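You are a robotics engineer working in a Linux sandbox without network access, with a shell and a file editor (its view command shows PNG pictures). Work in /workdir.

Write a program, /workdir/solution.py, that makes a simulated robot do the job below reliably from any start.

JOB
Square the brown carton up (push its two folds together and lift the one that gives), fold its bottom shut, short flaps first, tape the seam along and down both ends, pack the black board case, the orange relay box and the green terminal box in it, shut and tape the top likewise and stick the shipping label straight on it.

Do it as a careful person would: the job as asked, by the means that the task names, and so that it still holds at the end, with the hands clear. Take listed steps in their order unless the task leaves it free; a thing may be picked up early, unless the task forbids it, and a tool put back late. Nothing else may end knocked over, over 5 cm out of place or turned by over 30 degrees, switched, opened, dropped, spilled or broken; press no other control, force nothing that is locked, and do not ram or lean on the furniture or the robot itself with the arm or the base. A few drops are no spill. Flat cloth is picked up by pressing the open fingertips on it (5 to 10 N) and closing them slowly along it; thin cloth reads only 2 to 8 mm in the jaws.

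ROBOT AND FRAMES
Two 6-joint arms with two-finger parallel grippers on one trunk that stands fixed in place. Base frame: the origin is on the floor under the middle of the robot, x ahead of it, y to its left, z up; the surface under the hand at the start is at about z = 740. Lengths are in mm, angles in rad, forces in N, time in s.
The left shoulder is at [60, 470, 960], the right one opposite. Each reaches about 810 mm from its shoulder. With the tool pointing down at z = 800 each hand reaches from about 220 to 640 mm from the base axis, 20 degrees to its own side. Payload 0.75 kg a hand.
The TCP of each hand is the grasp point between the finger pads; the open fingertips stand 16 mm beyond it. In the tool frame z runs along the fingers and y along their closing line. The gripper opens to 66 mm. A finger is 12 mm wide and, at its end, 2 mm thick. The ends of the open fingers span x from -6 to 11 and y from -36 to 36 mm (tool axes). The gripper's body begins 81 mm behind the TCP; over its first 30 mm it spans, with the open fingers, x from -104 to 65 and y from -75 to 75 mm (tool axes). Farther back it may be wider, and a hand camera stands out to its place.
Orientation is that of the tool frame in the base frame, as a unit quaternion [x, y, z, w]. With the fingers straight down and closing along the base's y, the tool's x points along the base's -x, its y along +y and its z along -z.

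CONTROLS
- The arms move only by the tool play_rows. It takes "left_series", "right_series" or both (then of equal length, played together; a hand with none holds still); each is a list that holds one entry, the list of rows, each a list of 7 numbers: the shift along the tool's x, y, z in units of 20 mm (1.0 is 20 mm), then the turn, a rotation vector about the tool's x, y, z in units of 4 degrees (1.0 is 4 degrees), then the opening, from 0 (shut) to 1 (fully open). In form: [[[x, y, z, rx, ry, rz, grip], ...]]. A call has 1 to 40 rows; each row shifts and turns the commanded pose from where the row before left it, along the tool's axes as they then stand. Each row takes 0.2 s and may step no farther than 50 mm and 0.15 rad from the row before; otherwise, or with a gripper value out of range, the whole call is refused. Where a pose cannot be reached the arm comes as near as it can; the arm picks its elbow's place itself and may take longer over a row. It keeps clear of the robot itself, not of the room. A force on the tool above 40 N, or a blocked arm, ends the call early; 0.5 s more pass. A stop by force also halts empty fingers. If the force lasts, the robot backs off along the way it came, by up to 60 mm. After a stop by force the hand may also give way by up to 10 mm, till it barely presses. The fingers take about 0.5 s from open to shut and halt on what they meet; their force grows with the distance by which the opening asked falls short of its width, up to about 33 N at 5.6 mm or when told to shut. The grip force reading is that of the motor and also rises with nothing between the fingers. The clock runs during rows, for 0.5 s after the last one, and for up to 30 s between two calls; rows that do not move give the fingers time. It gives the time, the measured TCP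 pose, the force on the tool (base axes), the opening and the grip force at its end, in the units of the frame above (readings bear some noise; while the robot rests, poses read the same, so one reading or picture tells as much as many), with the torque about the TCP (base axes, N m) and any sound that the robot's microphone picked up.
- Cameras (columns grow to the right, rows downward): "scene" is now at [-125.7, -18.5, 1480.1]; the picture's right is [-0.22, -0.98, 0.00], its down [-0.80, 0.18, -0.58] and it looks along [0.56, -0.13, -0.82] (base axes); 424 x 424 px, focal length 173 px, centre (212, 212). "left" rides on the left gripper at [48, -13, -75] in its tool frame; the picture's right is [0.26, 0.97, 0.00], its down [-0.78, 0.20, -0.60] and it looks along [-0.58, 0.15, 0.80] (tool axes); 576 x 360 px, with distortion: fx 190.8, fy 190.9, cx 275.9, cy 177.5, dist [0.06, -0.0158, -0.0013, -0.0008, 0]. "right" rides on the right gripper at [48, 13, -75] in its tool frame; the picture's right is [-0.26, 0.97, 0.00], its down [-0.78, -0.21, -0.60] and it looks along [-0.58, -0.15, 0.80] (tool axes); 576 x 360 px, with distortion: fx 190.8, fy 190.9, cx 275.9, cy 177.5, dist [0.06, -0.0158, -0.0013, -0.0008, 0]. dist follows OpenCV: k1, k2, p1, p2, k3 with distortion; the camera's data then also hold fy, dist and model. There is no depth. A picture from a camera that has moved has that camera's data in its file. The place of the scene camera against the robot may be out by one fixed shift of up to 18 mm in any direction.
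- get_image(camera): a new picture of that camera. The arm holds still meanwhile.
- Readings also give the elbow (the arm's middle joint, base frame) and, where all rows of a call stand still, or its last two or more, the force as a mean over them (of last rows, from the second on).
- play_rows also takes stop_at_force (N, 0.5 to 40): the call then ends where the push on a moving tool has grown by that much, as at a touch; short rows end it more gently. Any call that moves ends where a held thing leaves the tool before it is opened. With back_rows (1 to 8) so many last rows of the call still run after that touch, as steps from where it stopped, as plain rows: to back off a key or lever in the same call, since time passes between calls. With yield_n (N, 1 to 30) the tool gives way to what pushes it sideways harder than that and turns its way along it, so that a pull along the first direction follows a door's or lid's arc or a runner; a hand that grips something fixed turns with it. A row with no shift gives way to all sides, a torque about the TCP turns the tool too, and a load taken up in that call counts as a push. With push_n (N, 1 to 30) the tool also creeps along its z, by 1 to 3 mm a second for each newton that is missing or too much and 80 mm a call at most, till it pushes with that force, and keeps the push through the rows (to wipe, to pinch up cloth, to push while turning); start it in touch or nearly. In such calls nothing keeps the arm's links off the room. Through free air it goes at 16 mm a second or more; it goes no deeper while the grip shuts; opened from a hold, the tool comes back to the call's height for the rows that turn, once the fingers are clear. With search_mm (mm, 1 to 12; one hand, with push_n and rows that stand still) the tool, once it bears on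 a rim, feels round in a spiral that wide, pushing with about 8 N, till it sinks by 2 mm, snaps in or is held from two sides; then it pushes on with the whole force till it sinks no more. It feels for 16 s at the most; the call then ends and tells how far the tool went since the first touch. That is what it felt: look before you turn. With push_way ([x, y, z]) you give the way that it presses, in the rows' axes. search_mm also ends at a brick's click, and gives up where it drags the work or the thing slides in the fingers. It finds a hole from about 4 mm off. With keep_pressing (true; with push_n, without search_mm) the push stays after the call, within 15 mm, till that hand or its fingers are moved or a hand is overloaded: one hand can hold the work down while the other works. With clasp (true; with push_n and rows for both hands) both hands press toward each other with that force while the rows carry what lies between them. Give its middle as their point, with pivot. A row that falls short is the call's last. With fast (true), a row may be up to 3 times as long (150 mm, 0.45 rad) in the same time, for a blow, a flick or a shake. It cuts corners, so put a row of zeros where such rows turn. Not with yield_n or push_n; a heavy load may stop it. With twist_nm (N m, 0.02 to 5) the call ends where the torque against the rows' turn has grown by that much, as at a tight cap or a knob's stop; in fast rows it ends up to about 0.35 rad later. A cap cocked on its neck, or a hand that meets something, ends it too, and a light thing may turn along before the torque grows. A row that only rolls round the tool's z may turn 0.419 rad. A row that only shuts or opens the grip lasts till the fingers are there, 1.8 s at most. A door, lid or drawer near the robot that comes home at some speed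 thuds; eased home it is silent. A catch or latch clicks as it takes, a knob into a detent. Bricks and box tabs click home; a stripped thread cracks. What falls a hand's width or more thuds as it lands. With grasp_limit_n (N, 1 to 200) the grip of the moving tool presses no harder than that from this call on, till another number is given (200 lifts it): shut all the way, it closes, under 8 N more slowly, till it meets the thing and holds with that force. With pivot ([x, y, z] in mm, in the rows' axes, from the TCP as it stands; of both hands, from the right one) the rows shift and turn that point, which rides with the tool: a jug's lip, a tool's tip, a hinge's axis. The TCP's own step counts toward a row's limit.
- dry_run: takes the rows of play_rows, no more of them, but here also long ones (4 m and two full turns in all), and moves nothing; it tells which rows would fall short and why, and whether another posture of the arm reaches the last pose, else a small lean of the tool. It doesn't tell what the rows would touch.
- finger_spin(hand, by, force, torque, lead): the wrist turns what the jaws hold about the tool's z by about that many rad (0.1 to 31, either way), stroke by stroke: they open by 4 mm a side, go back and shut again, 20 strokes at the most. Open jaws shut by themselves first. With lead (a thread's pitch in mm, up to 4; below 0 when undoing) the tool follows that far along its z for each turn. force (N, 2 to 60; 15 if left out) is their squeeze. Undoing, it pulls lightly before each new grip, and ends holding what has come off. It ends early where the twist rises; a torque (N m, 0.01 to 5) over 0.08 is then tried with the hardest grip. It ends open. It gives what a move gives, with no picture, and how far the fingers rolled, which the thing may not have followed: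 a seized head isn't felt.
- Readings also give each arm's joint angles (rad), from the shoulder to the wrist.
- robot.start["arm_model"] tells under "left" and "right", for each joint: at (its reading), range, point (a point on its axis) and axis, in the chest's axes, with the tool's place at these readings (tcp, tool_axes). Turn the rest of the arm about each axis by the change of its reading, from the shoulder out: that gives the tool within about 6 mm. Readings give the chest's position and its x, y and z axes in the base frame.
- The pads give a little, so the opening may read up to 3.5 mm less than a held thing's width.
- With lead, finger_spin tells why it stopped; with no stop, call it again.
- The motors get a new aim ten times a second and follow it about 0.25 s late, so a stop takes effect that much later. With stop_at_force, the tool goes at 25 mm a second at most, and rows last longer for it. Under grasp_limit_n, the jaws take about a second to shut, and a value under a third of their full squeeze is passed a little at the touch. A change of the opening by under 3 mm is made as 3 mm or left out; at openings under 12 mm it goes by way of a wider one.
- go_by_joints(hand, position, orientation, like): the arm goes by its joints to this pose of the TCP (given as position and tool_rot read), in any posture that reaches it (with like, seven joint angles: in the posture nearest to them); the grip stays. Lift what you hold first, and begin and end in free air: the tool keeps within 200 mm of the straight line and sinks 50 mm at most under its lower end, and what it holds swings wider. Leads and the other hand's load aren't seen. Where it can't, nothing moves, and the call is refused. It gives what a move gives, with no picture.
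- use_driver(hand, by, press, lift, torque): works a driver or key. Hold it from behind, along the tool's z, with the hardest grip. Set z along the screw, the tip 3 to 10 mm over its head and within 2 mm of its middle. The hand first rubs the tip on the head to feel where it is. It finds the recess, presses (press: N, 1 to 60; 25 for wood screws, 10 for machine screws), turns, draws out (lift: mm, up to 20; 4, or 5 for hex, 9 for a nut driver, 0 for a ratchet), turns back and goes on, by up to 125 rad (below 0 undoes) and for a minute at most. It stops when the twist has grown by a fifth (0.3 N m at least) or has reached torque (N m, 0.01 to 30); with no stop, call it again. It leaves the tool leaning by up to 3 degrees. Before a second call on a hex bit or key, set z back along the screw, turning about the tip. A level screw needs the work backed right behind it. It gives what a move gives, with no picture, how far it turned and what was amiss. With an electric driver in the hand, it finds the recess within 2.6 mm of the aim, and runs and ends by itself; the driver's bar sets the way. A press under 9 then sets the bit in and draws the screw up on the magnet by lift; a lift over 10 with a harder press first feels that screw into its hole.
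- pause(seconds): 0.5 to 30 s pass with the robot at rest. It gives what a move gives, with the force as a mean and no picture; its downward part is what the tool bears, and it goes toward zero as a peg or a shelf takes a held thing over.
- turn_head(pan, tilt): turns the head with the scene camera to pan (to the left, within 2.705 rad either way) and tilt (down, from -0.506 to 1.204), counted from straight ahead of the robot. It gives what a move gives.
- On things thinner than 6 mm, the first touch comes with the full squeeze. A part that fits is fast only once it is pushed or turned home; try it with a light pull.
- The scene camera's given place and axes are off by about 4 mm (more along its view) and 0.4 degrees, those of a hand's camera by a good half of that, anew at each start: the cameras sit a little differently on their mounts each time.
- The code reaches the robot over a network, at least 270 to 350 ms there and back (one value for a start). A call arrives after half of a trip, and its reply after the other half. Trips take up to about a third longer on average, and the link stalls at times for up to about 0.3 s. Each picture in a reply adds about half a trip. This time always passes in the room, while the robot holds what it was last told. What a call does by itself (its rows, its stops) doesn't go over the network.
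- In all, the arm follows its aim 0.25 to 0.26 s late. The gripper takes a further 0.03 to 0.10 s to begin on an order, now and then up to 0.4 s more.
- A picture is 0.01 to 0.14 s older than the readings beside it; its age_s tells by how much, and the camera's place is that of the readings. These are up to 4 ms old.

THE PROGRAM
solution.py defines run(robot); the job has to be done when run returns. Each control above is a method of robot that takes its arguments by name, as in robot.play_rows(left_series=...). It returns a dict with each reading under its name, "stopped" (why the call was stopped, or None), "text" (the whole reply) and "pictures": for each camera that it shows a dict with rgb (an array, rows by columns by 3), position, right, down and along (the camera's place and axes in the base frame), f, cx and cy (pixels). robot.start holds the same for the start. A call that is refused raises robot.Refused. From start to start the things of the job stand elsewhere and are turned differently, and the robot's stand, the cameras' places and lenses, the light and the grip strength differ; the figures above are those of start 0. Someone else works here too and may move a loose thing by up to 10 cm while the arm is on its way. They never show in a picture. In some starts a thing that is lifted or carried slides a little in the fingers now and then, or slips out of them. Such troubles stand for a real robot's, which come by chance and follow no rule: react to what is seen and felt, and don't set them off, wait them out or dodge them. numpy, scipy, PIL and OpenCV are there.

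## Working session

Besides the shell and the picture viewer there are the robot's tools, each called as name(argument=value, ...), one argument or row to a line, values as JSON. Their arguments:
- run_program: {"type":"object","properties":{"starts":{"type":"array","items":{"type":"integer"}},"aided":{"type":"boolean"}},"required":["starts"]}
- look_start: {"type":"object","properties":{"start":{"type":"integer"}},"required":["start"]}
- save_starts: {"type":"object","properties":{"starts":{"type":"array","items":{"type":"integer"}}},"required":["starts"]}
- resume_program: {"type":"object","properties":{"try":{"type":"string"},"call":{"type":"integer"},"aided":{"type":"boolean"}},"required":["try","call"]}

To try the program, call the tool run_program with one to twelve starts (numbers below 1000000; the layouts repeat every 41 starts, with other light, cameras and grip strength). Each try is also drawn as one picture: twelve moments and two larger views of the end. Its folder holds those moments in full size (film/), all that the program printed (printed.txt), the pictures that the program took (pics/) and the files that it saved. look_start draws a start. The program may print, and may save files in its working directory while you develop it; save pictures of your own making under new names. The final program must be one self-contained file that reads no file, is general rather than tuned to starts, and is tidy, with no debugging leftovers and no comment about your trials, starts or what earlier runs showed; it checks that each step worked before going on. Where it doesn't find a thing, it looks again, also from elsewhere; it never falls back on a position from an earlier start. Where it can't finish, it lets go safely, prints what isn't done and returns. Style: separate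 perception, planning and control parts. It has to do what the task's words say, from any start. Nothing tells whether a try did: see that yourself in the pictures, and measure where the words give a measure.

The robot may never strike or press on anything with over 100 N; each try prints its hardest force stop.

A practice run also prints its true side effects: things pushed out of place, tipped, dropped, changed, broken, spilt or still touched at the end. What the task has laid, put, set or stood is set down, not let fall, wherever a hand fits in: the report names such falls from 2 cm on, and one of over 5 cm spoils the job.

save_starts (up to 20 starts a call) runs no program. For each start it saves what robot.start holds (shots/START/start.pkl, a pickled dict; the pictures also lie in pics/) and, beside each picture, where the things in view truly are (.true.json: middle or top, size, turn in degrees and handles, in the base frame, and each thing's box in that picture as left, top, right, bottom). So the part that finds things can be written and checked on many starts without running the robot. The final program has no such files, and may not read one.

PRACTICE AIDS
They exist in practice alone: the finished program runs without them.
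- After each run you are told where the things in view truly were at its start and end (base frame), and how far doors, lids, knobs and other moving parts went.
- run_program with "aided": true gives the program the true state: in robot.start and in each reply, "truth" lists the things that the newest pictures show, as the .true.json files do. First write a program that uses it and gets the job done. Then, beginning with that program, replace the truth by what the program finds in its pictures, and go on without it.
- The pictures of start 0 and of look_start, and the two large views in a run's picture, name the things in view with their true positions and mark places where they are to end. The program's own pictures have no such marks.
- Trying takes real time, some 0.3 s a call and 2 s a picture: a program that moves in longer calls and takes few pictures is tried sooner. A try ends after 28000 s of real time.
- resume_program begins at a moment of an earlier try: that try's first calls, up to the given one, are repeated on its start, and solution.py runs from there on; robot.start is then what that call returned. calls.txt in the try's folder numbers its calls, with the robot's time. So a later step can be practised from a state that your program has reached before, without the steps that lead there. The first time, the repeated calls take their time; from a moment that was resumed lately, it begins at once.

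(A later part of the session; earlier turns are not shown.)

```bash
cd /workdir && cat src/control.py src/hands.py; sed -n 156,180p src/job.py
```

```text
# ---------------------------------------------------------------- control: the soft arms
SAG = np.radians(vec(0, 0.15, 0.125, 0.42, 0.1, 0))         # rad a joint gives per N m of the arm's weight
DRAG = np.radians(vec(0.09, 0.15, 0.35, 0.18, 0.2, 0.22))   # rad a joint trails its aim, by friction
LOAD_DRAG = np.radians(vec(0, 0.088, 0, 0, 0, 0))           # and that much more per N m
GIVE = np.radians(vec(0.75, 0.22, 0.14, 0.55, 0.3, 0))      # rad a joint gives per N m of a push


class Arm:
    """One arm: where it truly is, and what must be commanded to bring it to a true pose."""

    def __init__(self, hand, reading):
        self.hand = hand
        self.zero = np.zeros(6)        # the true joint angles less the read ones
        self.trim = np.zeros(6)        # the learnt rest of the tracking error
        self.read(reading)
        self.opening = min(OPEN, self.gap)
        self.stand()

    def read(self, reading):
        self.q_read = np.delete(np.array(reading[self.hand + "_joint angles"], float), 2)
        self.gap = reading[self.hand + "_finger_gap"]

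    def stand(self):
        """Take the place where the arm stands for its goal; what the robot aims at is then only roughly known."""
        self.goal, self.push = self.q, NO_PUSH
        self.heading = np.zeros(6)     # the way each joint last went
        self.aim, self.exact = tool_pose(self.hand, self.q_read), False

    def calibrate(self, zero):
        self.goal, self.zero = self.goal + zero - self.zero, zero

    @property
    def q(self):
        return self.q_read + self.zero

    @property
    def pose(self):
        return tool_pose(self.hand, self.q)

    @property
    def target(self):
        return tool_pose(self.hand, self.goal)

    def holds(self, width):
        return max(width / 3, width - 5) < self.gap < width + 5

    def command(self, q, push):
        """Take q as the next goal, pushing with that force there, and give the pose to command for it."""
        self.heading = np.clip(self.heading + (q - self.goal) / np.radians(0.15), -1, 1)
        self.goal, self.push = q, push
        torques = weight_torques(self.hand, q)
        lead = (DRAG + LOAD_DRAG * np.abs(torques)) * self.heading - SAG * torques - self.trim
        lead += GIVE * joint_torques(self.hand, q, [(5, self.target @ (12 * Z), push)])
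        return tool_pose(self.hand, q - self.zero + lead)

    def learn(self):
        """Take the present miss into the trim, so that the next command makes it good."""
        miss = self.q - self.goal
        large = np.abs(miss) > np.radians(0.07)
        self.trim = np.clip(self.trim + miss * large, -0.06, 0.06)
        self.heading = np.where(large, -np.sign(miss), self.heading)


class Rig:
    """Both arms and the cameras."""

    def __init__(self, robot):
        self.robot = robot
        self.arms = {hand: Arm(hand, robot.start) for hand in HANDS}
        self.mounts = dict.fromkeys(HANDS + ("scene",), Pose())     # a camera's true pose in the frame given for it
        self.gains = dict.fromkeys(self.mounts, np.ones(3))         # what undoes a camera's colour cast
        self.heard = ""

    def call(self, name, **arguments):
        try:
            reply = getattr(self.robot, name)(**arguments)
        except self.robot.Refused as refusal:
            raise Trouble(f"{name} was refused: {refusal}") from None
        self.heard += str(reply.get("heard", ""))
        if "left_position" in reply:
            for arm in self.arms.values():
                arm.read(reply)
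        if reply.get("stopped") or "short by" in reply["text"]:
            for hand, arm in self.arms.items():
                if hand + "_series" in arguments or arguments.get("hand") == hand:
                    arm.stand()
            raise Trouble(f"a move ended early: {reply.get('stopped') or 'it was out of reach'}")
        return reply

    def look(self, camera):
        picture = self.call("get_image", camera=camera)["pictures"][camera]
        return View(picture, self.mounts[camera], self.arms.get(camera), self.gains[camera])

    def play(self, paths, rest=0):
        """Run equally long lists of (joint angles, opening, push), easing into the end, and rest for some rows."""
        aims = [[(self.arms[hand].command(q, push), opening) for q, opening, push in path] for hand, path in paths.items()]
        arms, steps, rows = [self.arms[hand] for hand in paths], list(zip(*aims)), {hand: [] for hand in paths}
        for step in steps:
            size = np.max([vec(*arm.aim.gap(pose)) / (48, 8.2) for arm, (pose, _) in zip(arms, step)])
            shares = [1 / left for left in range(int(size) + 1, 0, -1)]
            if step is steps[-1]:
                shares[-1:] = [0.55, 0.67] * int(size > 0.03) + [1] * (1 + rest)
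            for arm, (pose, opening) in zip(arms, step):
                for share in shares:
                    via = arm.aim.toward(pose, share)
                    shift = arm.aim.inv() @ via
                    rows[arm.hand].append(np.r_[shift.p / 20, np.degrees(rotvec(shift.R)) / 4, opening / OPEN].round(9).tolist())
                    arm.aim, arm.opening = via, opening
        for first in range(0, len(rows[arms[0].hand]), 40):
            self.call("play_rows", **{hand + "_series": [series[first:first + 40]] for hand, series in rows.items()})

    def move(self, left=None, right=None, pace=20, turn=5, rest=0, settle=0, holds=None, within=np.inf):
        """Go in straight lines through waypoints, at most pace mm and turn degrees a row.

        A waypoint is a pose, an opening, a force to push with, or a tuple of these. Then the hands may settle;
        they have to end within so many mm of their goals; and holds is the width of what the right hand, or else
        the left one, has to have in its fingers."""
        ways, paths = {}, {}
        for arm, way in zip(self.arms.values(), (left, right)):
            if way is not None:
                now = (arm.target, arm.opening, arm.push)
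                ways[arm.hand], paths[arm.hand] = [now] + waypoints(way, *now), [(arm.goal,)]
        for i in range(max(map(len, ways.values())) - 1):
            legs = {hand: (way[min(i, len(way) - 1)], way[min(i + 1, len(way) - 1)]) for hand, way in ways.items()}
            count = 1 + int(np.max([vec(*a[0].gap(b[0]), np.linalg.norm(b[2] - a[2])) / (pace, turn, 3)
                                    for a, b in legs.values()]) - 1e-3)
            for hand, ((start, _, before), (end, opening, push)) in legs.items():
                for share in np.arange(1, count + 1) / count:
                    q = solve_arm(hand, start.toward(end, share), paths[hand][-1][0])
                    if joint_room(q) < 0:
                        raise Trouble(f"the {hand} arm cannot reach {end.p.round()}")
                    paths[hand].append((q, opening, before + share * (push - before)))
        self.play({hand: path[1:] for hand, path in paths.items()}, rest)
        if settle:
            self.settle(*ways, height=settle)
        for arm in map(self.arms.get, ways):
            if arm.pose.gap(arm.target)[0] > within:
                raise Trouble(f"the {arm.hand} hand is held up")
        holder = self.arms[list(ways)[-1]]
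        if holds and not holder.holds(holds):
            raise Trouble(f"the {holder.hand} fingers read {holder.gap:.0f} mm instead of {holds:.0f} mm")

    def settle(self, *hands, height=1.5):
        """Make good what the soft joints fall short of the goal; only in free air."""
        for _ in range(3):
            off = [arm for arm in map(self.arms.get, hands)
                   if (vec(*arm.pose.gap(arm.target), abs(arm.pose.p[2] - arm.target.p[2])) > (1.5, 0.75, height)).any()]
            for arm in off:
                arm.learn()
            if off:
                self.play({arm.hand: [(arm.goal, arm.opening, arm.push)] for arm in off})

    def swing(self, hand, way, rest=0):
        """Go by the joints through a list of joint angles; rows cannot pass a straight wrist."""
        arm = self.arms[hand]
        arm.trim = np.zeros(6)
        self.play({hand: [(q, arm.opening, NO_PUSH) for a, b in zip([arm.goal] + way, way)
                          for q in np.linspace(a, b, int(np.abs((b - a) * JOINT_PACE).max()) + 2)[1:]]}, rest)

    def jump(self, hand, q):
        """Go to nearby joint angles by the robot's own way; after that, its aim is known exactly."""
        arm = self.arms[hand]
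        moved = copy.copy(arm)
        aim = moved.command(q, NO_PUSH)
        self.call("go_by_joints", hand=hand, position=aim.p.tolist(), orientation=Rotation.from_matrix(aim.R).as_quat().tolist(),
                  like=np.insert(q - arm.zero, 2, 0).tolist())
        arm.goal, arm.heading, arm.push, arm.aim, arm.exact = q, moved.heading, NO_PUSH, aim, True
# ---------------------------------------------------------------- control: moving through the room
LOW_THINGS = block((200, -1500, 600), (1100, 600, BENCH + 60))          # what may lie on the bench unseen
FAR_THINGS = block((600, -1500, 600), (1100, 600, BENCH + 270))         # and stand at its back


class Hands:
    """Takes the arms through plans, and through free air to where those begin."""

    def __init__(self, rig, world):
        self.rig, self.world, self.arms = rig, world, rig.arms

    def obstacles(self, hand):
        other = self.arms["left" if hand == "right" else "right"]
        return (FURNITURE + [LOW_THINGS, self.world.map.leaflet if self.world.map else FAR_THINGS] + self.world.blocks()
                + arm_blocks(other.hand, other.goal, other.gap) + self.world.load(other.hand, other.target))

    def travel(self, hand, q, margin=25, rest=0):
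        arm, blocks = self.arms[hand], self.obstacles(hand)
        skin = np.vstack([hand_points(arm.gap)] + [points_on([item]) for item in self.world.load(hand, Pose())])
        if arm.goal[4] * q[4] < 0:
            self.rig.swing(hand, find_route(hand, arm.goal, hub(arm.goal), skin, blocks, margin))
            self.rig.jump(hand, hub(q))
        self.rig.swing(hand, find_route(hand, arm.goal, q, skin, blocks, margin), rest)

    def park(self, *hands):
        for arm in map(self.arms.get, hands):
            if not np.allclose(arm.goal, PARK, atol=0.1):
                self.travel(arm.hand, PARK, 40)
            if not arm.exact:
                self.rig.jump(arm.hand, PARK + 0.05 * np.eye(6)[4])

    def approach(self, plan, hands=HANDS):
        """Bring the hands to where a plan begins, in postures that last through it."""
        hands = [hand for hand in hands if course(plan[:1], hand)]
        for hand in hands:
            path, room = follow_plan(hand, plan, self.arms[hand].goal[4] * (hand in self.world.loads))
            opening = course(plan, hand)[0][1]
            if room <= 0:
                raise Trouble(f"the {hand} arm cannot reach all the way")
            if hand not in self.world.loads and opening != self.arms[hand].opening:
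                self.rig.move(**{hand: opening})
            self.travel(hand, path[0])
        self.rig.settle(*hands)

    def perform(self, plan):
        for stage in plan:
            self.rig.move(**stage)

    def run(self, plan):
        self.approach(plan)
        self.perform(plan[1:])

    def point_camera(self, hand, points, eye):
        """Show some points to a free hand's camera, from near that eye; whether that can be done."""
        q = viewpoint(hand, self.arms[hand].goal, points, eye, self.obstacles(hand))
        if q is not None:
            self.rig.move(**{hand: OPEN})
            self.travel(hand, q, rest=1)
        return q is not None

    def back_off(self, hand, mm=60):
        """Stop pushing, open the fingers a little if they hold something, and draw the hand back."""
        arm = self.arms[hand]
        if arm.gap > arm.opening + 1:
            self.rig.move(**{hand: (arm.gap + 27, NO_PUSH)}, rest=1)
        self.world.loads.pop(hand, None)
        ways = ([arm.target.backed(15 * share), arm.target.backed(mm * share).shifted(mm * (1 - share) * Z)] for share in (1, 0.5, 0))
        way, _ = choose(ways, lambda way: joint_room(solve_arm(hand, way[-1], arm.goal)), 0.02)
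        self.rig.move(**{hand: [(way[0], NO_PUSH), way[1]]}, pace=10)
        first = self.world.places[box]

        def planner(pose):
            self.taken_from = pose @ Pose(R=rot(Z, 180 * int(pose.R[:, 0] @ first.R[:, 0] < 0)))
            if pose.gap(first)[0] > 12 and grasp_merit(hand, self.taken_from @ grip, self.world.blocks(box)) < -0.5:
                raise Trouble(f"the {box.name} is out of the {hand} hand's reach")
            return plan_picking(hand, box, self.taken_from, grip)

        self.hands.perform(self.aim_at(box, hand, planner))
        self.world.loads[hand] = box, grip
        del self.world.places[box]

    def set_box_down(self, hand, box, goal):
        self.hands.run(plan_placing(hand, box, goal, self.world.loads[hand][1]))
        del self.world.loads[hand]
        self.world.places[box] = goal

    def nudge(self, box):
        pose, (plan, goal) = self.world.places[box], self.layout.choose_nudge(box)
        self.hands.approach(plan)
        if self.find_thing(box).gap(pose)[0] < 10:
            self.hands.perform(plan[1:])
            self.world.places[box] = goal
        self.hands.park(*self.idle())
```

```bash
cd /workdir && ./lg 66_12 104 121 2>/dev/null | cut -c1-190; ./lg 66_12 134 150 2>/dev/null | cut -c1-190; cat src/eyes.py
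```

```text
05:28:44
== 066_start12
#104 left
*104 closely green(417 11 145) err(-3 1 0) f1.00
#105 L(409 14 830) e(-0 -1 1)1
#106 L(411 16 792) e(1 0 -0)0
#107 L(410 17 763) e(1 1 -1)0
#108 L(411 15 763) e(1 -0 -0)0 g45.1
#109 L(410 15 815) e(1 -0 1)0 F(1 -3 -8) g45.1 |green (420 10 806) y-35 t0
#110 L(447 0 829) e(-4 -10 15)2 g45.4 |green (458 -1 821) y1 t17
#111 L(445 1 814) e(-7 -9 0)2 g45.1 |green (455 0 807) y-1 t40
#112 L(443 5 809) e(-9 -5 -5)1 g45.1 |green (452 4 802) y-1 t44
#113 L(445 8 811) e(-7 -2 -3)1 g45.1 |green (454 7 805) y1 t44
#114 L(471 28 785) e(19 18 9)3 g45.1 |green (479 28 779) y3 t62
!#117 auto pictures
#118 L(472 22 784) e(21 12 8)2 g45.1 |green (481 21 779) y2 t62
!#121 auto pictures
05:28:44
== 066_start12
#134 L(429 -2 810) e(-39 -19 -25)4 g45.1 |green (438 -3 804) y-1 t60
!#137 auto pictures
#138 L(413 12 827) e(3 -4 13)2 g45.1 |green (421 8 820) y-34 t63
#139 L(409 15 811) e(-0 -0 -2)0 g45.1 |green (417 11 806) y-36 t62
#140 L(410 17 813) e(0 1 -0)0 g45.1
#141 L(412 14 784) e(2 -2 9)1 g45.1 |green (420 9 779) y-34 t63
#142 L(412 13 785) e(3 -3 9)1 g45.1
#143 L(413 12 785) e(4 -4 10)1 g45.1
#144 L(414 12 785) e(5 -4 9)1 g45.1
#145 L(417 9 782) e(8 -7 18)2 g45.1 |green (425 4 778) y-35 t54
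!#148 auto pictures
!#149 L(410 19 756) e(1 3 -8)1 F(0 -2 3) |green (448 -12 755) y-35 t0 stopped in row 1 (left hand): the force on the tool passed its limit a
# ---------------------------------------------------------------- control: looking
class Eyes:
    """Takes pictures and keeps what is known of the bench up to date with them."""

    def __init__(self, rig, world):
        self.rig, self.world = rig, world

    def seeing(self, view, *wanted):
        """The view, knowing that the arms and all known things but the wanted ones may stand in its way."""
        view = copy.copy(view)
        view.hidden = self.world.blocks(*wanted)
        for hand, arm in self.rig.arms.items():
            view.hidden += finger_blocks(arm.pose, arm.gap) if hand == view.camera else arm_blocks(hand, arm.q, arm.gap)
            view.hidden += self.world.load(hand, arm.pose, *wanted)
        return view

    def views(self, cameras, *wanted):
        return [self.seeing(self.rig.look(camera), *wanted) for camera in cameras]

    def flat_carton(self, view):
        """Search a view of the whole bench for the flat carton."""
        carton, likeness = search_carton(self.seeing(view, Carton), Carton(np.zeros(3)), *WHOLE_BENCH, np.arange(-180, 0, 8.0))
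        if likeness > 0.55:
            self.world.carton = carton
        return likeness > 0.55

    def calibrate(self, views):
        """Learn the joints' zeros and the cameras' mounts and colours from views of the flat carton, and which way round it lies."""
        parts, flat, agreements = calibrate(views, self.world.carton)
        close = [view for view in views if view.camera != "scene"]
        if slot_darkness(close, other_way_round(flat)) > slot_darkness(close, flat):
            parts, flat, agreements = calibrate(views, other_way_round(flat))
        if np.percentile(agreements, 15) < 0.5:
            raise Trouble("the views of the flat carton do not agree")
        for camera, (zero, self.rig.mounts[camera]) in parts.items():
            self.rig.gains[camera] = self.rig.gains[camera] * white_balance([view for view in views if view.camera == camera], flat)
            if camera in HANDS:
                self.rig.arms[camera].calibrate(zero)
        self.world.carton = flat

    def bench(self):
        self.world.map = BenchMap(*self.views(["scene"]), points_on(self.world.blocks(Carton)))

    def carton(self, view, guesses, give=5.0):
        """Find the carton in a view, near one of the states that it may be in; the first is the likeliest."""
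        view = self.seeing(view, Carton)

        def fits():
            first, *others = (fit_carton([view], guess, give) for guess in guesses)
            yield max([first] + [fit for fit in others if fit[1] > first[1] + 0.04], key=lambda fit: fit[1])
            for guess in guesses:
                start, _ = search_carton(view, guess, guess.place[:2], NEARBY, guess.place[2] + np.arange(-48, 49, 8))
                yield fit_carton([view], start, give)

        (carton, _), agree = choose(fits(), lambda fit: fit[1], 0.72)
        if agree > 0.58:
            self.world.carton = carton
        return agree > 0.58

    def thing(self, view, *shapes):
        """Find a thing, in the likest of these shapes, on the bench in a view: near where it was, else anywhere."""
        view, places, bench = self.seeing(view, *shapes), self.world.places, self.world.map
        regions = [(places[shape].p[:2], NEARBY) for shape in shapes if shape in places] + BENCH_PARTS
        finds = (max(((*search_thing(view, shape, *region), shape) for shape in shapes), key=lambda find: find[1]) for region in regions)
        found, likeness = choose((find for find in finds if not bench or bench.free(find[0].p[None]) > -10), lambda find: find[1], 0.82)
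        if likeness > 0.75:
            pose, _, shape = found
            fitted, agree = fit_thing([view], shape, pose)
            for other in shapes:
                places.pop(other, None)
            places[shape] = fitted if agree > 0.5 else pose
        return likeness > 0.75

    def closely(self, shape, hand):
        """Whether a hand's camera shows a thing about where it was; it is then known more exactly."""
        pose, agree = fit_thing(self.views([hand], shape), shape, self.world.places[shape])
        if agree > 0.45:
            self.world.places[shape] = pose
        return agree > 0.45

    def gun_grip(self):
        """The right tool's pose on the gun in its fingers."""
        own = self.rig.look("right").coarse()
        grip, agree = fit_gun_grip(self.views(["scene", "left"], GUN) + [own], self.rig.arms["right"].pose, self.world.loads["right"][1])
        if agree > 0.35:
            self.world.loads["right"] = GUN, grip
        return self.world.loads["right"][1]

    def share(self, camera, points, paint, *wanted):
        return share_of(*self.views([camera], *wanted), points, paint)
```

```bash
cd /workdir && ./lg 66_12 1 103 2>/dev/null | grep -E "^\*|^@|^!" | cut -c1-170 | tail -22; python3 v/show.py 66_12 3 1.0 115 116 117 2>&1 | tail -1; cat /tmp/aud.txt
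```

```text
*48 thing orange(327 73 101) err(-1 0 1) s0.90 f0.55
*49 thing black(517 190 155) err(-2 2 0) s0.93 f0.56
*50 bench near 295 left 235 leaflet (819 -240 802)
* layout (405 -190 -68) (385 -180 -65) (385 -255 -110)
@2 square the carton up (#50, 138 s, cpu 17)
*51 carton ly (463 -224 -75) a2 (0 -0 -0 0) f0.92 f0.92 f0.92 f0.46 f0.46 f0.92 f0.44 f0.41
*52 carton ly (464 -224 -75) a2 (0 -0 -0 0) f0.93
*53 thing tape(474 -564 19) s0.90 f0.89
*54 thing tape(474 -564 19) s0.90 f0.90
*57 closely tape(475 -563 19) err(-4 -0 -1) f0.77
*66 thing tape(460 -638 -9) s0.91 f0.93
*67 thing black(518 189 156) err(-1 1 1) s0.94 f0.55
*68 thing orange(328 74 101) err(-0 1 1) s0.90 f0.57
*69 thing green(418 11 147) err(-2 1 2) s0.93 f0.67
*75 carton ly (463 -224 -75) a2 (0 -0 -0 0) err(-3 0 -0 -0) a2 f0.95
*80 carton ly (420 -190 -75) a2 (0 -0 -0 0) f0.98
*81 thing tape(460 -638 -9) s0.91 f0.94
*82 thing black(517 189 156) err(-2 1 1) s0.94 f0.55
*83 thing orange(327 74 101) err(-1 1 1) s0.90 f0.60
*86 closely orange(325 73 100) err(-3 -0 -0) f0.89
*98 thing orange(360 112 120) err(-2 2 -0) s0.90 f0.69
*99 thing green(419 11 147) err(-1 1 2) s0.93 f0.65
[115, 116, 117]
```

View /workdir/v/a.png

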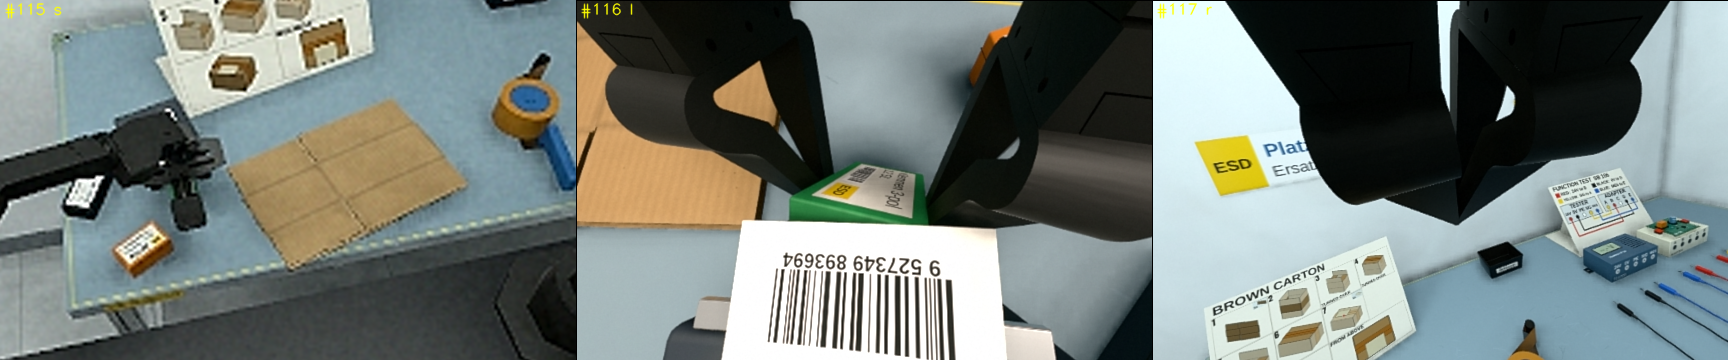

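```bash
cd /workdir && cat src/things.py src/layout.py; ./lg 66_12 1 50 2>/dev/null | grep -E "thing label|feeder" | cut -c1-170 | tail -3
```

```text
# ---------------------------------------------------------------- models: the other things
def block(low, high):
    """A block is the pose of its middle and half its size."""
    low, high = np.array(low, float), np.array(high, float)
    return Pose((low + high) / 2), (high - low) / 2


def disc(x, y, radius, low, high, count):
    """Blocks that together make an upright cylinder."""
    half = vec(radius, radius * np.tan(np.pi / 2 / count), (high - low) / 2)
    return [(Pose((x, y, (low + high) / 2), rot(Z, 180 * k / count)), half) for k in range(count)]


def placed(pose, blocks):
    return [(pose @ place, half) for place, half in blocks]


def lattice(*ranges):
    return np.array(list(itertools.product(*(np.linspace(*r) for r in ranges))))


def points_on(blocks, spacing=40):
    return np.vstack([pose @ lattice(*((-h, h, int(2 * h / spacing) + 2) for h in half)) for pose, half in blocks])


class Shape:
    """A rigid thing: a few blocks that hold it, and its blocks by their paint. Its origin lies on the bench when it rests."""

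    def __init__(self, name, period, hull, **parts):
        self.name, self.period, self.hull, self.parts = name, period, hull, parts
        self.size = np.ptp(points_on(hull), axis=0)

    def painted(self, pose):
        return {paint: placed(pose, blocks) for paint, blocks in self.parts.items()}


class Box(Shape):
    """A small box as it lies one way up; printed is the outward axis of its printed face, if that can show."""

    def __init__(self, name, paint, size, printed=None):
        self.paint, middle = paint, size[2] / 2 * Z
        body, face = [(Pose(middle), size / 2)], []
        if printed is not None:
            face = [(Pose(middle + printed * size / 2), size * vec(0.43, 0.39, 0.39) * (1 - printed))]
        super().__init__(name, 360 if printed is Y else 180, body, **{paint: body}, print=face)


def ways_to_lie(name, paint, length, width, height):
    """A box's shapes: with its print up, as it ought to lie, and the others in which it may land from a fall."""
    flat, on_side = vec(length, width, height), vec(length, height, width)
    return [Box(name, paint, *lie) for lie in ((flat, Z), (flat,), (on_side, Y), (on_side,))]


BOXES = {name: ways_to_lie(name, *looks) for name, *looks in (
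    ("black board case", "black", 120, 54, 26), ("orange relay box", "orange", 82, 50, 34), ("green terminal box", "green", 72, 46, 30))}
LABEL = Shape("shipping label", 180, [block((-57, -38, 0), (57, 38, 0))], white=[block((-57, -38, 0), (57, 38, 0))])
LABEL_ON_FEEDER = Pose((-27, 0, 74.5))         # x runs from the label's free end into the feeder
FEEDER = Shape("label feeder", 360, [block((-59, -60, 0), (59, 60, 75)), block((-86, -38, 70), (-59, 38, 75))],
               black=[block((-51, -59, 0), (56, 59, 72))], white=placed(LABEL_ON_FEEDER, LABEL.hull))
GUN = Shape("tape gun", 360, [block((-152, -28, 12), (-20, -5, 45)), block((-35, -45, 0), (93, 64, 56)),
                              block((93, -63, 0), (154, 10, 56))],
            steel=[block((-35, -36, 0), (110, -15, 3)), block((95, -63, 0), (154, -30, 3))],
            tape=disc(39.4, 10.6, 53, 4.5, 53.5, 12), hub=disc(39.4, 10.6, 35, 54, 55, 4), roller=disc(141, -50, 13, 4.5, 53.5, 2),
            blue=[(Pose((-85, -16.4, 28.5)), vec(65, 11, 16) - cut) for cut in ((1, 3, 0), (1, 0, 3))])
ROLLER = vec(141, -50, 29)                     # the middle of the gun's roller
GUN_GRIP = Pose((-55, -17, 20), axes(-Z, x=X))  # the tool's pose on the gun
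# ---------------------------------------------------------------- planning: where things go
# Places (x, y, turn) at which both arms work best; the nearest one that this bench has room for is taken.
FLAT_SPOT, WORK_SPOT, PACK_SPOT = vec(405, -130, -68), vec(385, -160, -65), vec(385, -255, -110)
SHARED_SPOT, GUN_SPOT = vec(335, -35, 155), vec(460, -600, 0)
TURNING_SHIFT = vec(0, -50, 0)
ROOM_FOR_BOXES = 420                           # the bench that is wanted left of the flat carton's place
GUN_POINTS = GUN_GRIP.inv() @ points_on(GUN.hull)


def around(place, xs, ys, turns, best=np.zeros(3)):
    """Places on a lattice of steps from this one, those nearest to the best step first."""
    steps = lattice(xs, ys, turns)
    return place + steps[np.argsort(np.linalg.norm((steps - best) * vec(1, 1, 2), axis=1), kind="stable")]


def low(*clouds):
    """Those points that are low enough to meet a thing on the bench."""
    cloud = np.vstack(clouds)
    return cloud[cloud[:, 2] < BENCH + 110]


def room_for(shape, pose, cloud):
    return distances(cloud, placed(pose, shape.hull)).min()


def squaring_sweep(flat, work):
    lying, standing = squared(flat), Carton(work, BOTTOM_UP, 88)
    body = lying.pose.inv() @ points_on(lying.blocks())
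    return low(sweep(Squaring(flat).plan()), points_on(flat.blocks()),
               *(pose @ body for pose in standing_poses(lying, standing, np.linspace(0, 1, 6), 0)))


def shifting_sweep(carton, start, end):
    return low(*(points_on(carton.but(place=place).blocks()) for place in np.linspace(start, end, 9)))


def turned_over(carton):
    return Carton(carton.place + TURNING_SHIFT, UPRIGHT, 90)


def turning_sweep(carton):
    goal = turned_over(carton)
    body = goal.pose.inv() @ points_on(goal.blocks())
    return low(sweep(plan_turning(carton, goal)), *(turning_pose(carton, goal, share, 0) @ body for share in np.linspace(0, 1, 13)))


def plan_folding(carton):
    """The folding of the first three flaps, all of which the left hand has to reach without letting go."""
    plan = [dict(left=stage.get("left")) for stage in plan_left_flap(carton, Pose())]
    for planner in (plan_right_flap, plan_front_flap):
        plan += [dict(left=stage.get("left")) for stage in planner(carton, course(plan, "left")[-1][0])]
    return plan


def plan_taping(carton):
    return plan_rolling(carton, GUN_GRIP, [leg for way, legs in tape_strokes() for leg in [way] + legs])


def choose_pinch(carton, goal, wanted):
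    """How to take the back flap to bring the standing carton to the goal: as wanted, if the arm can."""
    def merit(pinch):
        plan = plan_pinching(carton, *pinch)
        return ease_of(plan + plan_shifting(carton, plan[1]["right"], goal))

    return choose([wanted, *itertools.product((25, 70, -30), (45, 25, 8, -25), (1, -1))], merit, 0.03)[0]


def choose_gun_roll(gun, carton):
    """How far the hand has to lean to take the gun, so that its wrist lasts through the taping; and the arm's ease then."""
    return choose((6, 9, 12, 15), lambda roll: ease_of(plan_gun_grasp(gun, roll) + plan_gun_lifting(gun, carton)), 0.1)


def choose_label_turn(feeder, carton, blocks):
    """From how far to the left the hand had best take the label; and its room then."""
    def merit(turn):
        taking = plan_label_taking(feeder, turn)
        path, room = follow_plan("left", taking + plan_label_laying(label_goal(carton), turn))
        yield 200 * room
        if room > 0:
            yield min(clearances("left", path[0], hand_points(24), blocks).min(), distances(sweep(taking), blocks).min())

    return choose((0, 20, 35, -15), merit, 25)


def grasp_merit(hand, tool, blocks):
    """How well a hand can take or leave a box at this pose: above 0 it can."""
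    path, room = follow(hand, [tool.shifted(65 * Z), tool])
    if room < 0.08:
        return -1.0
    clear = min(clearances(hand, path[-1], hand_points(OPEN), blocks).min(), clearances(hand, path[-1], PALM_POINTS, FURNITURE).min())
    return min(100 * room, 2 * clear - 6, np.degrees(path[-1][2]) - 45, 25) + 15 * (-tool.R[2, 2] - 1) - 5 * (path[-1][4] < 0)


def good_picks(hand, box, pose, blocks):
    """The best few grips with which a hand can take a box at this pose, each as (merit, hand, grip)."""
    grips = [(box_grip(end, lean, camera, -share * box.size[0]), 12 * share)
             for end, lean, camera, share in itertools.product((1, -1), (15, 25, 35, 45), (1, -1), (0, 0.15, 0.3))]
    picks = [(grasp_merit(hand, pose @ grip, blocks) - cost, hand, grip) for grip, cost in grips]
    return sorted((pick for pick in picks if pick[0] > 0), key=lambda pick: -pick[0])[:7]


def pick_merit(box, pose, blocks):
    return max((pick[0] for hand in HANDS for pick in good_picks(hand, box, pose, blocks)), default=0)


def choose_packing_grip(box, pose, blocks):
    """The grip for packing a box, and its merit; at best the hand leans away from the robot, as it does in the carton."""
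    away = 1 if pose.R[0, 0] > 0 else -1
    return choose((packing_grip(box, end) for end in (away, -away)), lambda grip: grasp_merit("right", pose @ grip, blocks), 15)


class Layout:
    """Where the carton is squared, worked on and packed on this bench, where the gun rests, and the room that all this takes."""

    def __init__(self, world):
        self.world = world
        self.fixed = placed(world.places[FEEDER], FEEDER.hull) + [world.map.leaflet]
        narrow = np.clip(ROOM_FOR_BOXES + FLAT_SPOT[1] - world.map.left, 0, 60)
        self.work, _ = choose(around(WORK_SPOT, (-40, 40, 9), (-30, 20, 6), (-6, 6, 3), -narrow / 3 * Y), self.work_merits, 15)
        self.flat, _ = choose(around(FLAT_SPOT, (-45, 45, 7), (-80, 20, 6), (-8, 8, 5), -narrow * Y), self.flat_merits, 15)
        self.pack, _ = choose(around(PACK_SPOT, (-20, 50, 8), (0, 0, 1), (0, 0, 1)), self.pack_merits, 15)
        upright = Carton(self.work, UPRIGHT, 90)
        self.taken = low(squaring_sweep(Carton(self.flat), self.work), turning_sweep(Carton(self.work, BOTTOM_UP, 90, SHUT_FLAPS)),
                         shifting_sweep(upright, self.work, self.pack))

    def footing(self, carton, overhang):
        """15 for a carton that overhangs the bench by that much, and more for less."""
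        base = points_on(carton.blocks())
        return 15 + overhang + self.world.map.free(base[base[:, 2] < BENCH + 10]).min()

    def work_merits(self, place):
        bottom_up, shut = Carton(place, BOTTOM_UP, 90, SHUT_FLAPS), Carton(place, UPRIGHT, 90, SHUT_FLAPS)
        yield self.footing(shut, 35)
        yield from (14 + 200 * ease_of(plan_folding(carton)) for carton in (bottom_up, shut))
        for carton in (bottom_up, shut):
            yield from (5 + 50 * ease_of(plan) for plan in (plan_back_flap(carton), plan_steadying(carton, BACK)))
        turning = plan_turning(bottom_up, turned_over(bottom_up))
        yield from (200 * ease_of(turning), 10 + distances(sweep(turning), FURNITURE[1:]).min())
        yield distances(low(turning_sweep(bottom_up), sweep(plan_taping(shut), GUN_POINTS)), self.fixed).min()
        yield choose_label_turn(self.world.places[FEEDER], shut, shut.blocks())[1]

    def flat_merits(self, place):
        flat = Carton(place)
        yield self.footing(flat, 65)
        yield distances(points_on(flat.blocks()), self.fixed).min()
        yield 6 + 150 * ease_of(plan_standing(squared(flat), Carton(self.work, BOTTOM_UP, 88)))
        yield distances(squaring_sweep(flat, self.work), self.fixed).min()
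        yield 150 * ease_of(Squaring(flat).plan())

    def pack_merits(self, place):
        carton = Carton(place, UPRIGHT, 90)
        yield self.footing(carton, 25)
        yield distances(shifting_sweep(carton, self.work, place), self.fixed).min()

    def suits(self, flat):
        """Whether the flat carton can be squared where it lies."""
        return ((np.abs(flat.place - self.flat) < (45, 35, 12)).all()
                and min(self.flat_merits(flat.place)) > min(15, *self.flat_merits(self.flat)) - 7)

    def stroke(self, flat, end):
        """The plan that drags the flat carton to the end, with both hands if it has to turn; None if there is none."""
        boxes, turned = self.world.blocks(Carton, GUN), flat.pose.gap(end.pose)[1] > 1

        def holds(hand):
            for spot in lattice((-90, 240, 7), (-95, 95, 5), (7, 7, 1)):
                plan = plan_dragging(hand, spot, flat.place, end.place)
                ends = np.array([resting(*carton.place) @ spot for carton in (flat, end)])
                path, room = follow_plan(hand, plan)
                if room > 0.06 and min(q[2] for q in path) > 0.8 and self.world.map.free(ends).min() > 15:
                    cloud = sweep(plan)
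                    if distances(cloud, self.fixed).min() > 8:
                        yield plan, ends, 150 * (distances(cloud, boxes).min() < 12) + 600 * max(0, 0.15 - room, 1 - path[0][2])

        def merit(group):
            ends, cost = np.array([ends for _, ends, _ in group]), sum(cost for *_, cost in group)
            apart = (ends[0] - ends[-1])[:, 1].min()
            return apart - np.linalg.norm(ends[:, 0].mean(0) - flat.pose.p) - cost if apart > 110 or not turned else -np.inf

        before, meanwhile = (distances(shifting_sweep(flat, flat.place, c.place), self.fixed).min() for c in (flat, end))
        if meanwhile > min(before - 2, 5) and (turned or flat.pose.gap(end.pose)[0] > 8):
            options = [list(holds(hand)) for hand in HANDS]
            group, _ = choose(itertools.product(*options) if turned else zip(sum(options, [])), merit, np.inf)
            return group and together([plan for plan, *_ in group])

    def choose_drag(self, flat):
        """The next stroke that brings the flat carton nearer to its place, as a plan; and the carton after it."""
        home, turn = Carton(self.flat).pose.p, np.clip(wrap(self.flat[2] - flat.place[2]), -45, 45)
        shared = home + (-100 - self.flat[1]) * Y          # both hands reach it there

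        def moved(middle, degrees=0):
            shift = LEVEL * (middle - flat.pose.p)
            return flat.but(place=place_of(resting(*flat.place).turned(rot(Z, degrees), flat.pose.p).shifted(shift)))

        def turns(middle):
            return (moved(goal, share * turn) for share in (1, 0.5) for goal in (home, shared, (home + middle) / 2, middle))

        ends = [moved(home), moved((home + flat.pose.p) / 2)]
        if not self.suits(ends[0]):
            stops = (moved(middle) for middle in around(shared, (-60, 20, 5), (-180, 0, 7), (0, 0, 1)))
            ends = itertools.chain(turns(flat.pose.p), (stop for stop in stops if self.stroke(flat, stop)
                                                        and any(self.stroke(stop, end) for end in turns(stop.pose.p))))
        for end in itertools.chain(ends, [moved(flat.pose.p + (home - flat.pose.p) * X)]):
            if plan := self.stroke(flat, end):
                return plan, end
        raise Trouble("no hand can drag the flat carton")

    def choose_gun_rest(self, gun, cloud):
        """A place for the gun, out of a cloud of points, from which it can be worked: where it lies, if that will do."""
        carton, others = Carton(self.work, BOTTOM_UP, 90, SHUT_FLAPS), self.world.blocks(GUN) + self.fixed

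        def merit(pose):
            hull = placed(pose, GUN.hull)
            room = min(distances(cloud, hull).min() + (3 if pose is gun else -3), self.world.map.free(points_on(hull)).min() + 15)
            if room < 0 or pose is gun:
                return min(room, 200 * choose_gun_roll(pose, carton)[1])
            way = np.vstack([step @ points_on(GUN.hull) for step in between(gun, pose, 30, 10)])
            return min(room, 200 * choose_gun_roll(pose, carton)[1], distances(way, others).min() + 15)

        places = around(GUN_SPOT, (-40, 60, 6), (-60, 80, 8), (-10, 10, 3))
        return choose([gun] + [resting(*place) for place in places], merit, 15)[0]

    def choose_nudge(self, box):
        """A stroke that drags a box, which no hand can take, to where one can; and the box's pose after it."""
        pose, blocks = self.world.places[box], self.world.blocks(box) + self.fixed
        start, hull = place_of(pose), points_on(box.hull)

        def merit(option):
            hand, end, spot = option
            way = np.vstack([resting(*place) @ hull for place in np.linspace(start, end, 8)])
            yield 8 + 4 * (distances(way, blocks).min() - min(distances(pose @ hull, blocks).min(), 10))
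            yield 18 + self.world.map.free(resting(*end) @ hull).min()
            plan = plan_dragging(hand, spot, start, end)
            path, room = follow_plan(hand, plan)
            yield min(100 * room, np.degrees(path[0][2]) - 35) if room > 0 else -1
            yield min(distances(sweep(plan), blocks).min(), clearances(hand, path[0], PALM_POINTS, blocks).min())
            yield pick_merit(box, resting(*end), blocks)

        options = itertools.product(around(start, (-160, 60, 12), (-140, 140, 15), (0, 0, 1)), HANDS,
                                    box.size * lattice((-0.25, 0.25, 3), (0, 0, 1), (1, 1, 1))[[1, 0, 2]])
        (hand, end, spot), most = choose(((hand, end, spot) for end, hand, spot in options), merit, 7.5)
        if most <= 0:
            raise Trouble(f"no hand can take the {box.name}")
        return plan_dragging(hand, spot, start, end), resting(*end)

    def choose_move(self, box, places, wanted):
        """A hand, a grip and a goal for moving a box to the first free one of the places that is wanted; None if there is none."""
        pose, blocks = self.world.places[box], self.world.blocks(box) + self.fixed
        picks = sorted(good_picks("left", box, pose, blocks) + good_picks("right", box, pose, blocks), key=lambda pick: -pick[0])
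        later = self.world.blocks(box, Carton) + self.fixed + Carton(self.pack, UPRIGHT, 90).blocks()

        def leaves_room(goal):
            """Whether the box at the goal, and those next to it, can be taken again."""
            hull = placed(goal, box.hull)
            return pick_merit(box, goal, later) > 3 and all(
                pick_merit(other, at, self.world.blocks(box, other) + hull) > 0 for other, at in self.world.places.items()
                if isinstance(other, Box) and other is not box and room_for(other, at, points_on(hull)) < 45)

        def options():
            for place in places:
                goal = resting(*place)
                points = goal @ points_on(box.hull)
                if (self.world.map.free(points).min() > -12 and distances(points, blocks).min() > 12
                        and wanted(goal) and leaves_room(goal)):
                    yield from ((merit, hand, grip, goal @ Pose(R=rot(Z, turn))) for merit, hand, grip in picks for turn in (0, 180))

        best, merit = choose(options(), lambda o: min(o[0], grasp_merit(o[1], o[3] @ o[2], blocks)), min(12, picks[0][0]))
        return best[1:] if merit > 0 else None

    def choose_handing(self, box):
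        """A move that takes a box to where the right hand can take it for packing, and the left one can reach."""
        blocks = self.world.blocks(box) + self.fixed
        return self.choose_move(box, around(SHARED_SPOT, (-30, 90, 9), (-60, 60, 9), (-40, 40, 5)),
                                lambda goal: choose_packing_grip(box, goal, blocks)[1] > 10)

    def choose_parking(self, box, cloud):
        """A move that takes a box out of a cloud of points, for good if it can; or else to where the left hand can take it on."""
        pose, whole = self.world.places[box], np.vstack([cloud, self.taken])
        places = lattice((280, 620, 18), (-470, 370, 43), (0, 150, 6))
        places = places[np.argsort(np.linalg.norm(places[:, :2] - pose.p[:2], axis=1), kind="stable")]
        return (self.choose_move(box, places, lambda goal: room_for(box, goal, whole) > 18)
                or self.choose_move(box, places, lambda goal: room_for(box, goal, cloud) > 18)
                or (None if good_picks("left", box, pose, self.world.blocks(box)) else self.choose_handing(box)))
#7 L(468 35 979) e(0 1 0)0 |feeder (566 50 777) y-76 t0
*45 thing label(565 52 15) s0.09 s0.89 f0.95
```

```bash
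cd /workdir && cat src/plan.py; cat /tmp/aud.txt
```

```text
# ---------------------------------------------------------------- planning: room for the arms
FURNITURE = [block((200, -1500, 600), (1100, 600, BENCH)), block((-200, -640, 770), (180, 640, 835))]      # bench, robot's stand
PARK = vec(-0.1, -0.55, 1.5, 0, 1.5, 0)        # a posture that leaves the bench in the scene camera's view
JOINT_PACE = vec(16, 16, 14, 9, 9, 8)          # rows per rad
WRISTS = vec(0, 0, 0, 0, 1, 0), vec(0, 0, 0, np.pi, -1, np.pi)     # bent the usual way, and the other way


class Trouble(Exception):
    """Something did not work."""


def choose(options, merit, enough):
    """The first option whose merit is enough, else the one with the most; and that merit.

    The merit may yield several terms, of which the least counts."""
    best, most = None, -np.inf
    for option in options:
        terms, least = merit(option), np.inf
        for term in terms if isinstance(terms, types.GeneratorType) else [terms]:
            least = min(least, term)
            if least <= most:
                break
        else:
            best, most = option, least
        if most >= enough:
            break
    return best, most


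def distances(points, blocks):
    """How far each point is from each block; below zero inside it."""
    R, p, half = (np.array(part) for part in zip(*((pose.R, pose.p, half) for pose, half in blocks)))
    beyond = np.abs((points[None] - p[:, None]) @ R) - half[:, None]
    return np.linalg.norm(np.maximum(beyond, 0), axis=2) + np.minimum(beyond.max(2), 0)


def clearances(hand, q, skin, blocks):
    """How far each block is from the forearm and from the skin, which are points in the tool frame."""
    elbow, wrist, tool = arm_chain(hand, q)
    points = np.vstack([tool @ skin, np.linspace(elbow, wrist, 7)])
    return (distances(points, blocks) - np.r_[np.zeros(len(skin)), np.full(7, 38.0)]).min(1)


def between(a, b, mm, degrees):
    """Poses from just after a up to b, no farther apart than that."""
    count = int(np.max(vec(*a.gap(b)) / (mm, degrees))) + 1
    return [a.toward(b, k / count) for k in range(1, count + 1)]


def posture(hand, pose, wrist=WRISTS[0]):
    """The joint angles for a pose with the wrist bent that way, or None."""
    q = solve_arm(hand, pose, wrist)
    if q is not None:
        if q[4] * wrist[4] < 0:
            q[3:] = q[3] + np.pi, -q[4], q[5] + np.pi
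        q[[3, 5]] = wrap(q[[3, 5]], 2 * np.pi)
    return q


def ease(q):
    """How far (rad) a posture is from the joints' ends, from a straight wrist and from meeting the robot's body."""
    if q is None:
        return -1.0
    wrist = _ry(q[1]) @ vec(ELBOW_OFFSET + FOREARM * np.sin(q[2]), 0, UPPER_ARM + FOREARM * np.cos(q[2]))
    return min(joint_room(q), abs(q[4]) - 0.1, (np.hypot(wrist[0], max(0, wrist[2] - 60)) - 135) / 200)


def follow(hand, poses, bent=0):
    """Joint angles along a list of poses, and their least ease.

    The wrist is bent as the sign of bent says if that is possible, else the usual way if that will do."""
    fine = [pose for a, b in zip(poses, poses[1:]) for pose in between(a, b, 40, 8)]

    def path(wrist):
        qs = [posture(hand, poses[0], wrist)]
        for pose in fine:
            if ease(qs[-1]) > 0:
                qs.append(solve_arm(hand, pose, qs[-1]))
        return qs

    usual, other = ((qs, min(map(ease, qs))) for qs in map(path, WRISTS))
    kept = usual if bent > 0 else other
    if bent and kept[1] > 0.05:
        return kept
    return other if usual[1] < min(0.15, other[1] - 0.02) else usual


def hub(q):
    """A posture high above the bench, with the wrist bent a little the same way as in q."""
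    return vec(-0.1, -0.4, 1.9, 0, 0.4 * np.sign(q[4]), 0)


def find_route(hand, start, end, skin, blocks, margin=25.0):
    """Joint angles to go through from start to end, clear of the blocks; nearer only close to either end."""
    near = [(clearances(hand, q, skin, blocks) - 3, tool_pose(hand, q).p) for q in (start, end)]
    random = np.random.default_rng(1)

    def clear(a, b):
        for q in random.permutation(np.linspace(a, b, int(np.abs((b - a) * JOINT_PACE).max() * 1.5) + 2)):
            need = np.minimum(*(least + 0.1 * np.linalg.norm(tool_pose(hand, q).p - p) for least, p in near))
            if (clearances(hand, q, skin, blocks) < np.minimum(need, margin)).any():
                return False
        return True

    def nearby(q, spread):
        for _ in range(30):
            pose = tool_pose(hand, q + random.normal(size=6) * random.uniform(0, spread)).backed(random.uniform(0, 100))
            via = solve_arm(hand, pose.shifted(random.uniform(0, 200) * Z), q)
            if ease(via) > 0.15 and via[4] * end[4] > 0:
                return via
        return q

    def length(way):
        return np.linalg.norm(np.diff([start] + way, axis=0) * JOINT_PACE, axis=1).sum()

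    if clear(start, end):
        return [end]
    ways = [[nearby(start + random.uniform() * (end - start), 0.3), end] for _ in range(80)]
    ways += [[nearby(start, 0.2), nearby(end, 0.2), end] for _ in range(250)]
    ways += [[nearby(start, 0.1), hub(end), nearby(end, 0.1), end] for _ in range(60)]
    for way in sorted(ways, key=length):
        if all(clear(a, b) for a, b in zip([start] + way, way)):
            return way
    raise Trouble(f"there is no clear way for the {hand} arm")


def in_sight(hand, tool, points, opening=OPEN):
    """Which points a hand's camera sees past its own fingers."""
    camera = tool @ CAMERA[hand]
    c = camera.inv() @ points
    framed = (np.abs(c[:, 0]) < 1.2 * c[:, 2]) & (np.abs(c[:, 1]) < 0.8 * c[:, 2])
    return framed & ~rays_hit(finger_blocks(tool, opening), camera.p, points, 1)


def viewpoint(hand, start, points, eye, blocks):
    """A posture, clear of the blocks, whose camera shows the points from near that eye; None if there is none."""
    random, best = np.random.default_rng(3), (np.inf, None)
    for spread in np.linspace(0, 110, 1500):
        offset = random.normal(size=3) * spread
        sight = unit(points.mean(0) - eye - offset) + random.normal(size=3) * 0.25
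        tool = Pose(eye + offset, axes(sight, x=random.normal(size=3))) @ CAMERA[hand].inv()
        q = posture(hand, tool)
        cost = np.linalg.norm(offset) + 2 * np.abs((q - start) * JOINT_PACE).max() if ease(q) > 0.15 else np.inf
        if cost < best[0]:
            cost += 400 * (1 - in_sight(hand, tool, points).mean())
            if cost < best[0] and clearances(hand, q, hand_points(OPEN), blocks).min() > 30:
                best = (cost, q)
    return best[1]


def calibration_postures(hand, flat, blocks, count=8):
    """A tour of postures from which the flat carton tells most about the joints' zeros and the camera's mount."""
    base = resting(*flat.place) @ Pose(WIDTH / 2 * X)
    rim = base @ np.vstack([lattice((-185, 185, 7), (-124, 124, 2), (8, 8, 1)), lattice((-185, 185, 2), (-80, 80, 4), (8, 8, 1))])
    across = np.array([base.R[:, 1]] * 14 + [base.R[:, 0]] * 8)
    random, options = np.random.default_rng(2), []

    def information(q, seen):
        def pixels(x, points):
            camera = tool_pose(hand, q + x[:6] * ZERO_SPREAD) @ CAMERA[hand] @ small_pose(x[6:] * MOUNT_SPREAD)
            c = camera.inv() @ points[seen]
            return 190 * c[:, :2] / c[:, 2:]

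        at = pixels(np.zeros(12), rim)
        normal = pixels(np.zeros(12), rim + across) - at
        normal /= np.linalg.norm(normal, axis=1)[:, None]
        slopes = np.array([((pixels(1e-3 * e, rim) - at) * normal).sum(1) for e in np.eye(12)]) / 1e-3
        return slopes @ slopes.T

    for _ in range(8000):
        eye = base.p + random.uniform((-220, -300, 170), (150, 420, 380))
        sight = base.p + random.normal(size=3) * vec(50, 50, 0) - eye
        tool = Pose(eye, axes(sight, x=random.normal(size=3))) @ CAMERA[hand].inv()
        q = posture(hand, tool)
        if len(options) < 150 and ease(q) > 0.25 and abs(q[3]) < 2 and abs(q[5]) < 2.5:
            seen = in_sight(hand, tool, rim)
            if seen.sum() >= 13 and clearances(hand, q, hand_points(OPEN), blocks).min() > 50:
                options.append((q, information(q, seen)))
    if len(options) < count:
        raise Trouble(f"the {hand} hand cannot look at the carton")
    known, chosen, tour = np.eye(12), [], [PARK]
    for _ in range(count):
        q, gain = options.pop(int(np.argmax([np.linalg.slogdet(known + gain)[1] for _, gain in options])))
        known, chosen = known + gain, chosen + [q]
    while chosen:
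        tour.append(chosen.pop(int(np.argmin([np.abs((q - tour[-1]) * JOINT_PACE).max() for q in chosen]))))
    return tour[1:]


def waypoints(way, pose=None, opening=None, push=None):
    """A hand's part of a stage, spelt out as (pose, opening, push); what a waypoint leaves out stays as it was."""
    spelt = []
    for point in [] if way is None else way if isinstance(way, list) else [way]:
        for item in point if isinstance(point, tuple) else (point,):
            if isinstance(item, Pose):
                pose = item
            elif np.ndim(item):
                push = item
            else:
                opening = float(np.clip(item, 0, OPEN))
        spelt.append((pose, opening, push))
    return spelt


def course(plan, hand):
    """The poses that a plan takes a hand through, each with its opening."""
    spelt = [(None, OPEN, None)]
    for stage in plan:
        spelt += waypoints(stage.get(hand), *spelt[-1])
    return [(pose, opening) for pose, opening, _ in spelt if pose is not None]


def follow_plan(hand, plan, bent=0):
    return follow(hand, [pose for pose, _ in course(plan, hand)], bent)


def ease_of(plan):
    return min(follow_plan(hand, plan)[1] for hand in HANDS if course(plan, hand))


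def sweep(plan, load=np.zeros((0, 3))):
    """The points that the hands pass in a plan, with a load in the right one."""
    cloud = []
    for hand in HANDS:
        way = course(plan, hand)
        for (a, _), (b, opening) in zip(way[:1] + way, way):
            skin = np.vstack([hand_points(opening)] + [load] * (hand == "right"))
            cloud += [pose @ skin for pose in between(a, b, 30, 12)]
    return np.vstack(cloud)
0 (450 -180 -90) 1273s cpu10 flat(435 -190 -72) work(425 -170 -65) pack(435 -255 -110) Dlr Gs o:L(400 110 -60) b:L(395 -35 135) o:L(395 -35 -25) g:L(380 -35 155) | square up/q3 left=2
3 (346 -207 -80) 1258s cpu17 flat(360 -210 -68) work(345 -190 -71) Dlr g:L(540 150 180) | stick on/stand left=-3
9 (370 -145 -67) 1214s cpu8 flat(405 -190 -68) work(385 -170 -65) Dr Gs o:L(340 130 150) |
12 (473 -225 -75) 1283s cpu8 flat(405 -190 -68) work(395 -180 -65) pack(395 -255 -110) Dr Gs o:L(380 110 30) g:L(440 30 180) |
20 (392 -149 22) 1326s cpu9 flat(405 -130 -72) work(385 -170 -65) Dlr Gs o:L(300 150 30) |
33 (422 -37 -89) 1266s cpu8 flat(405 -130 -72) work(385 -170 -65) Dlr Gs o:L(300 150 30) |
```

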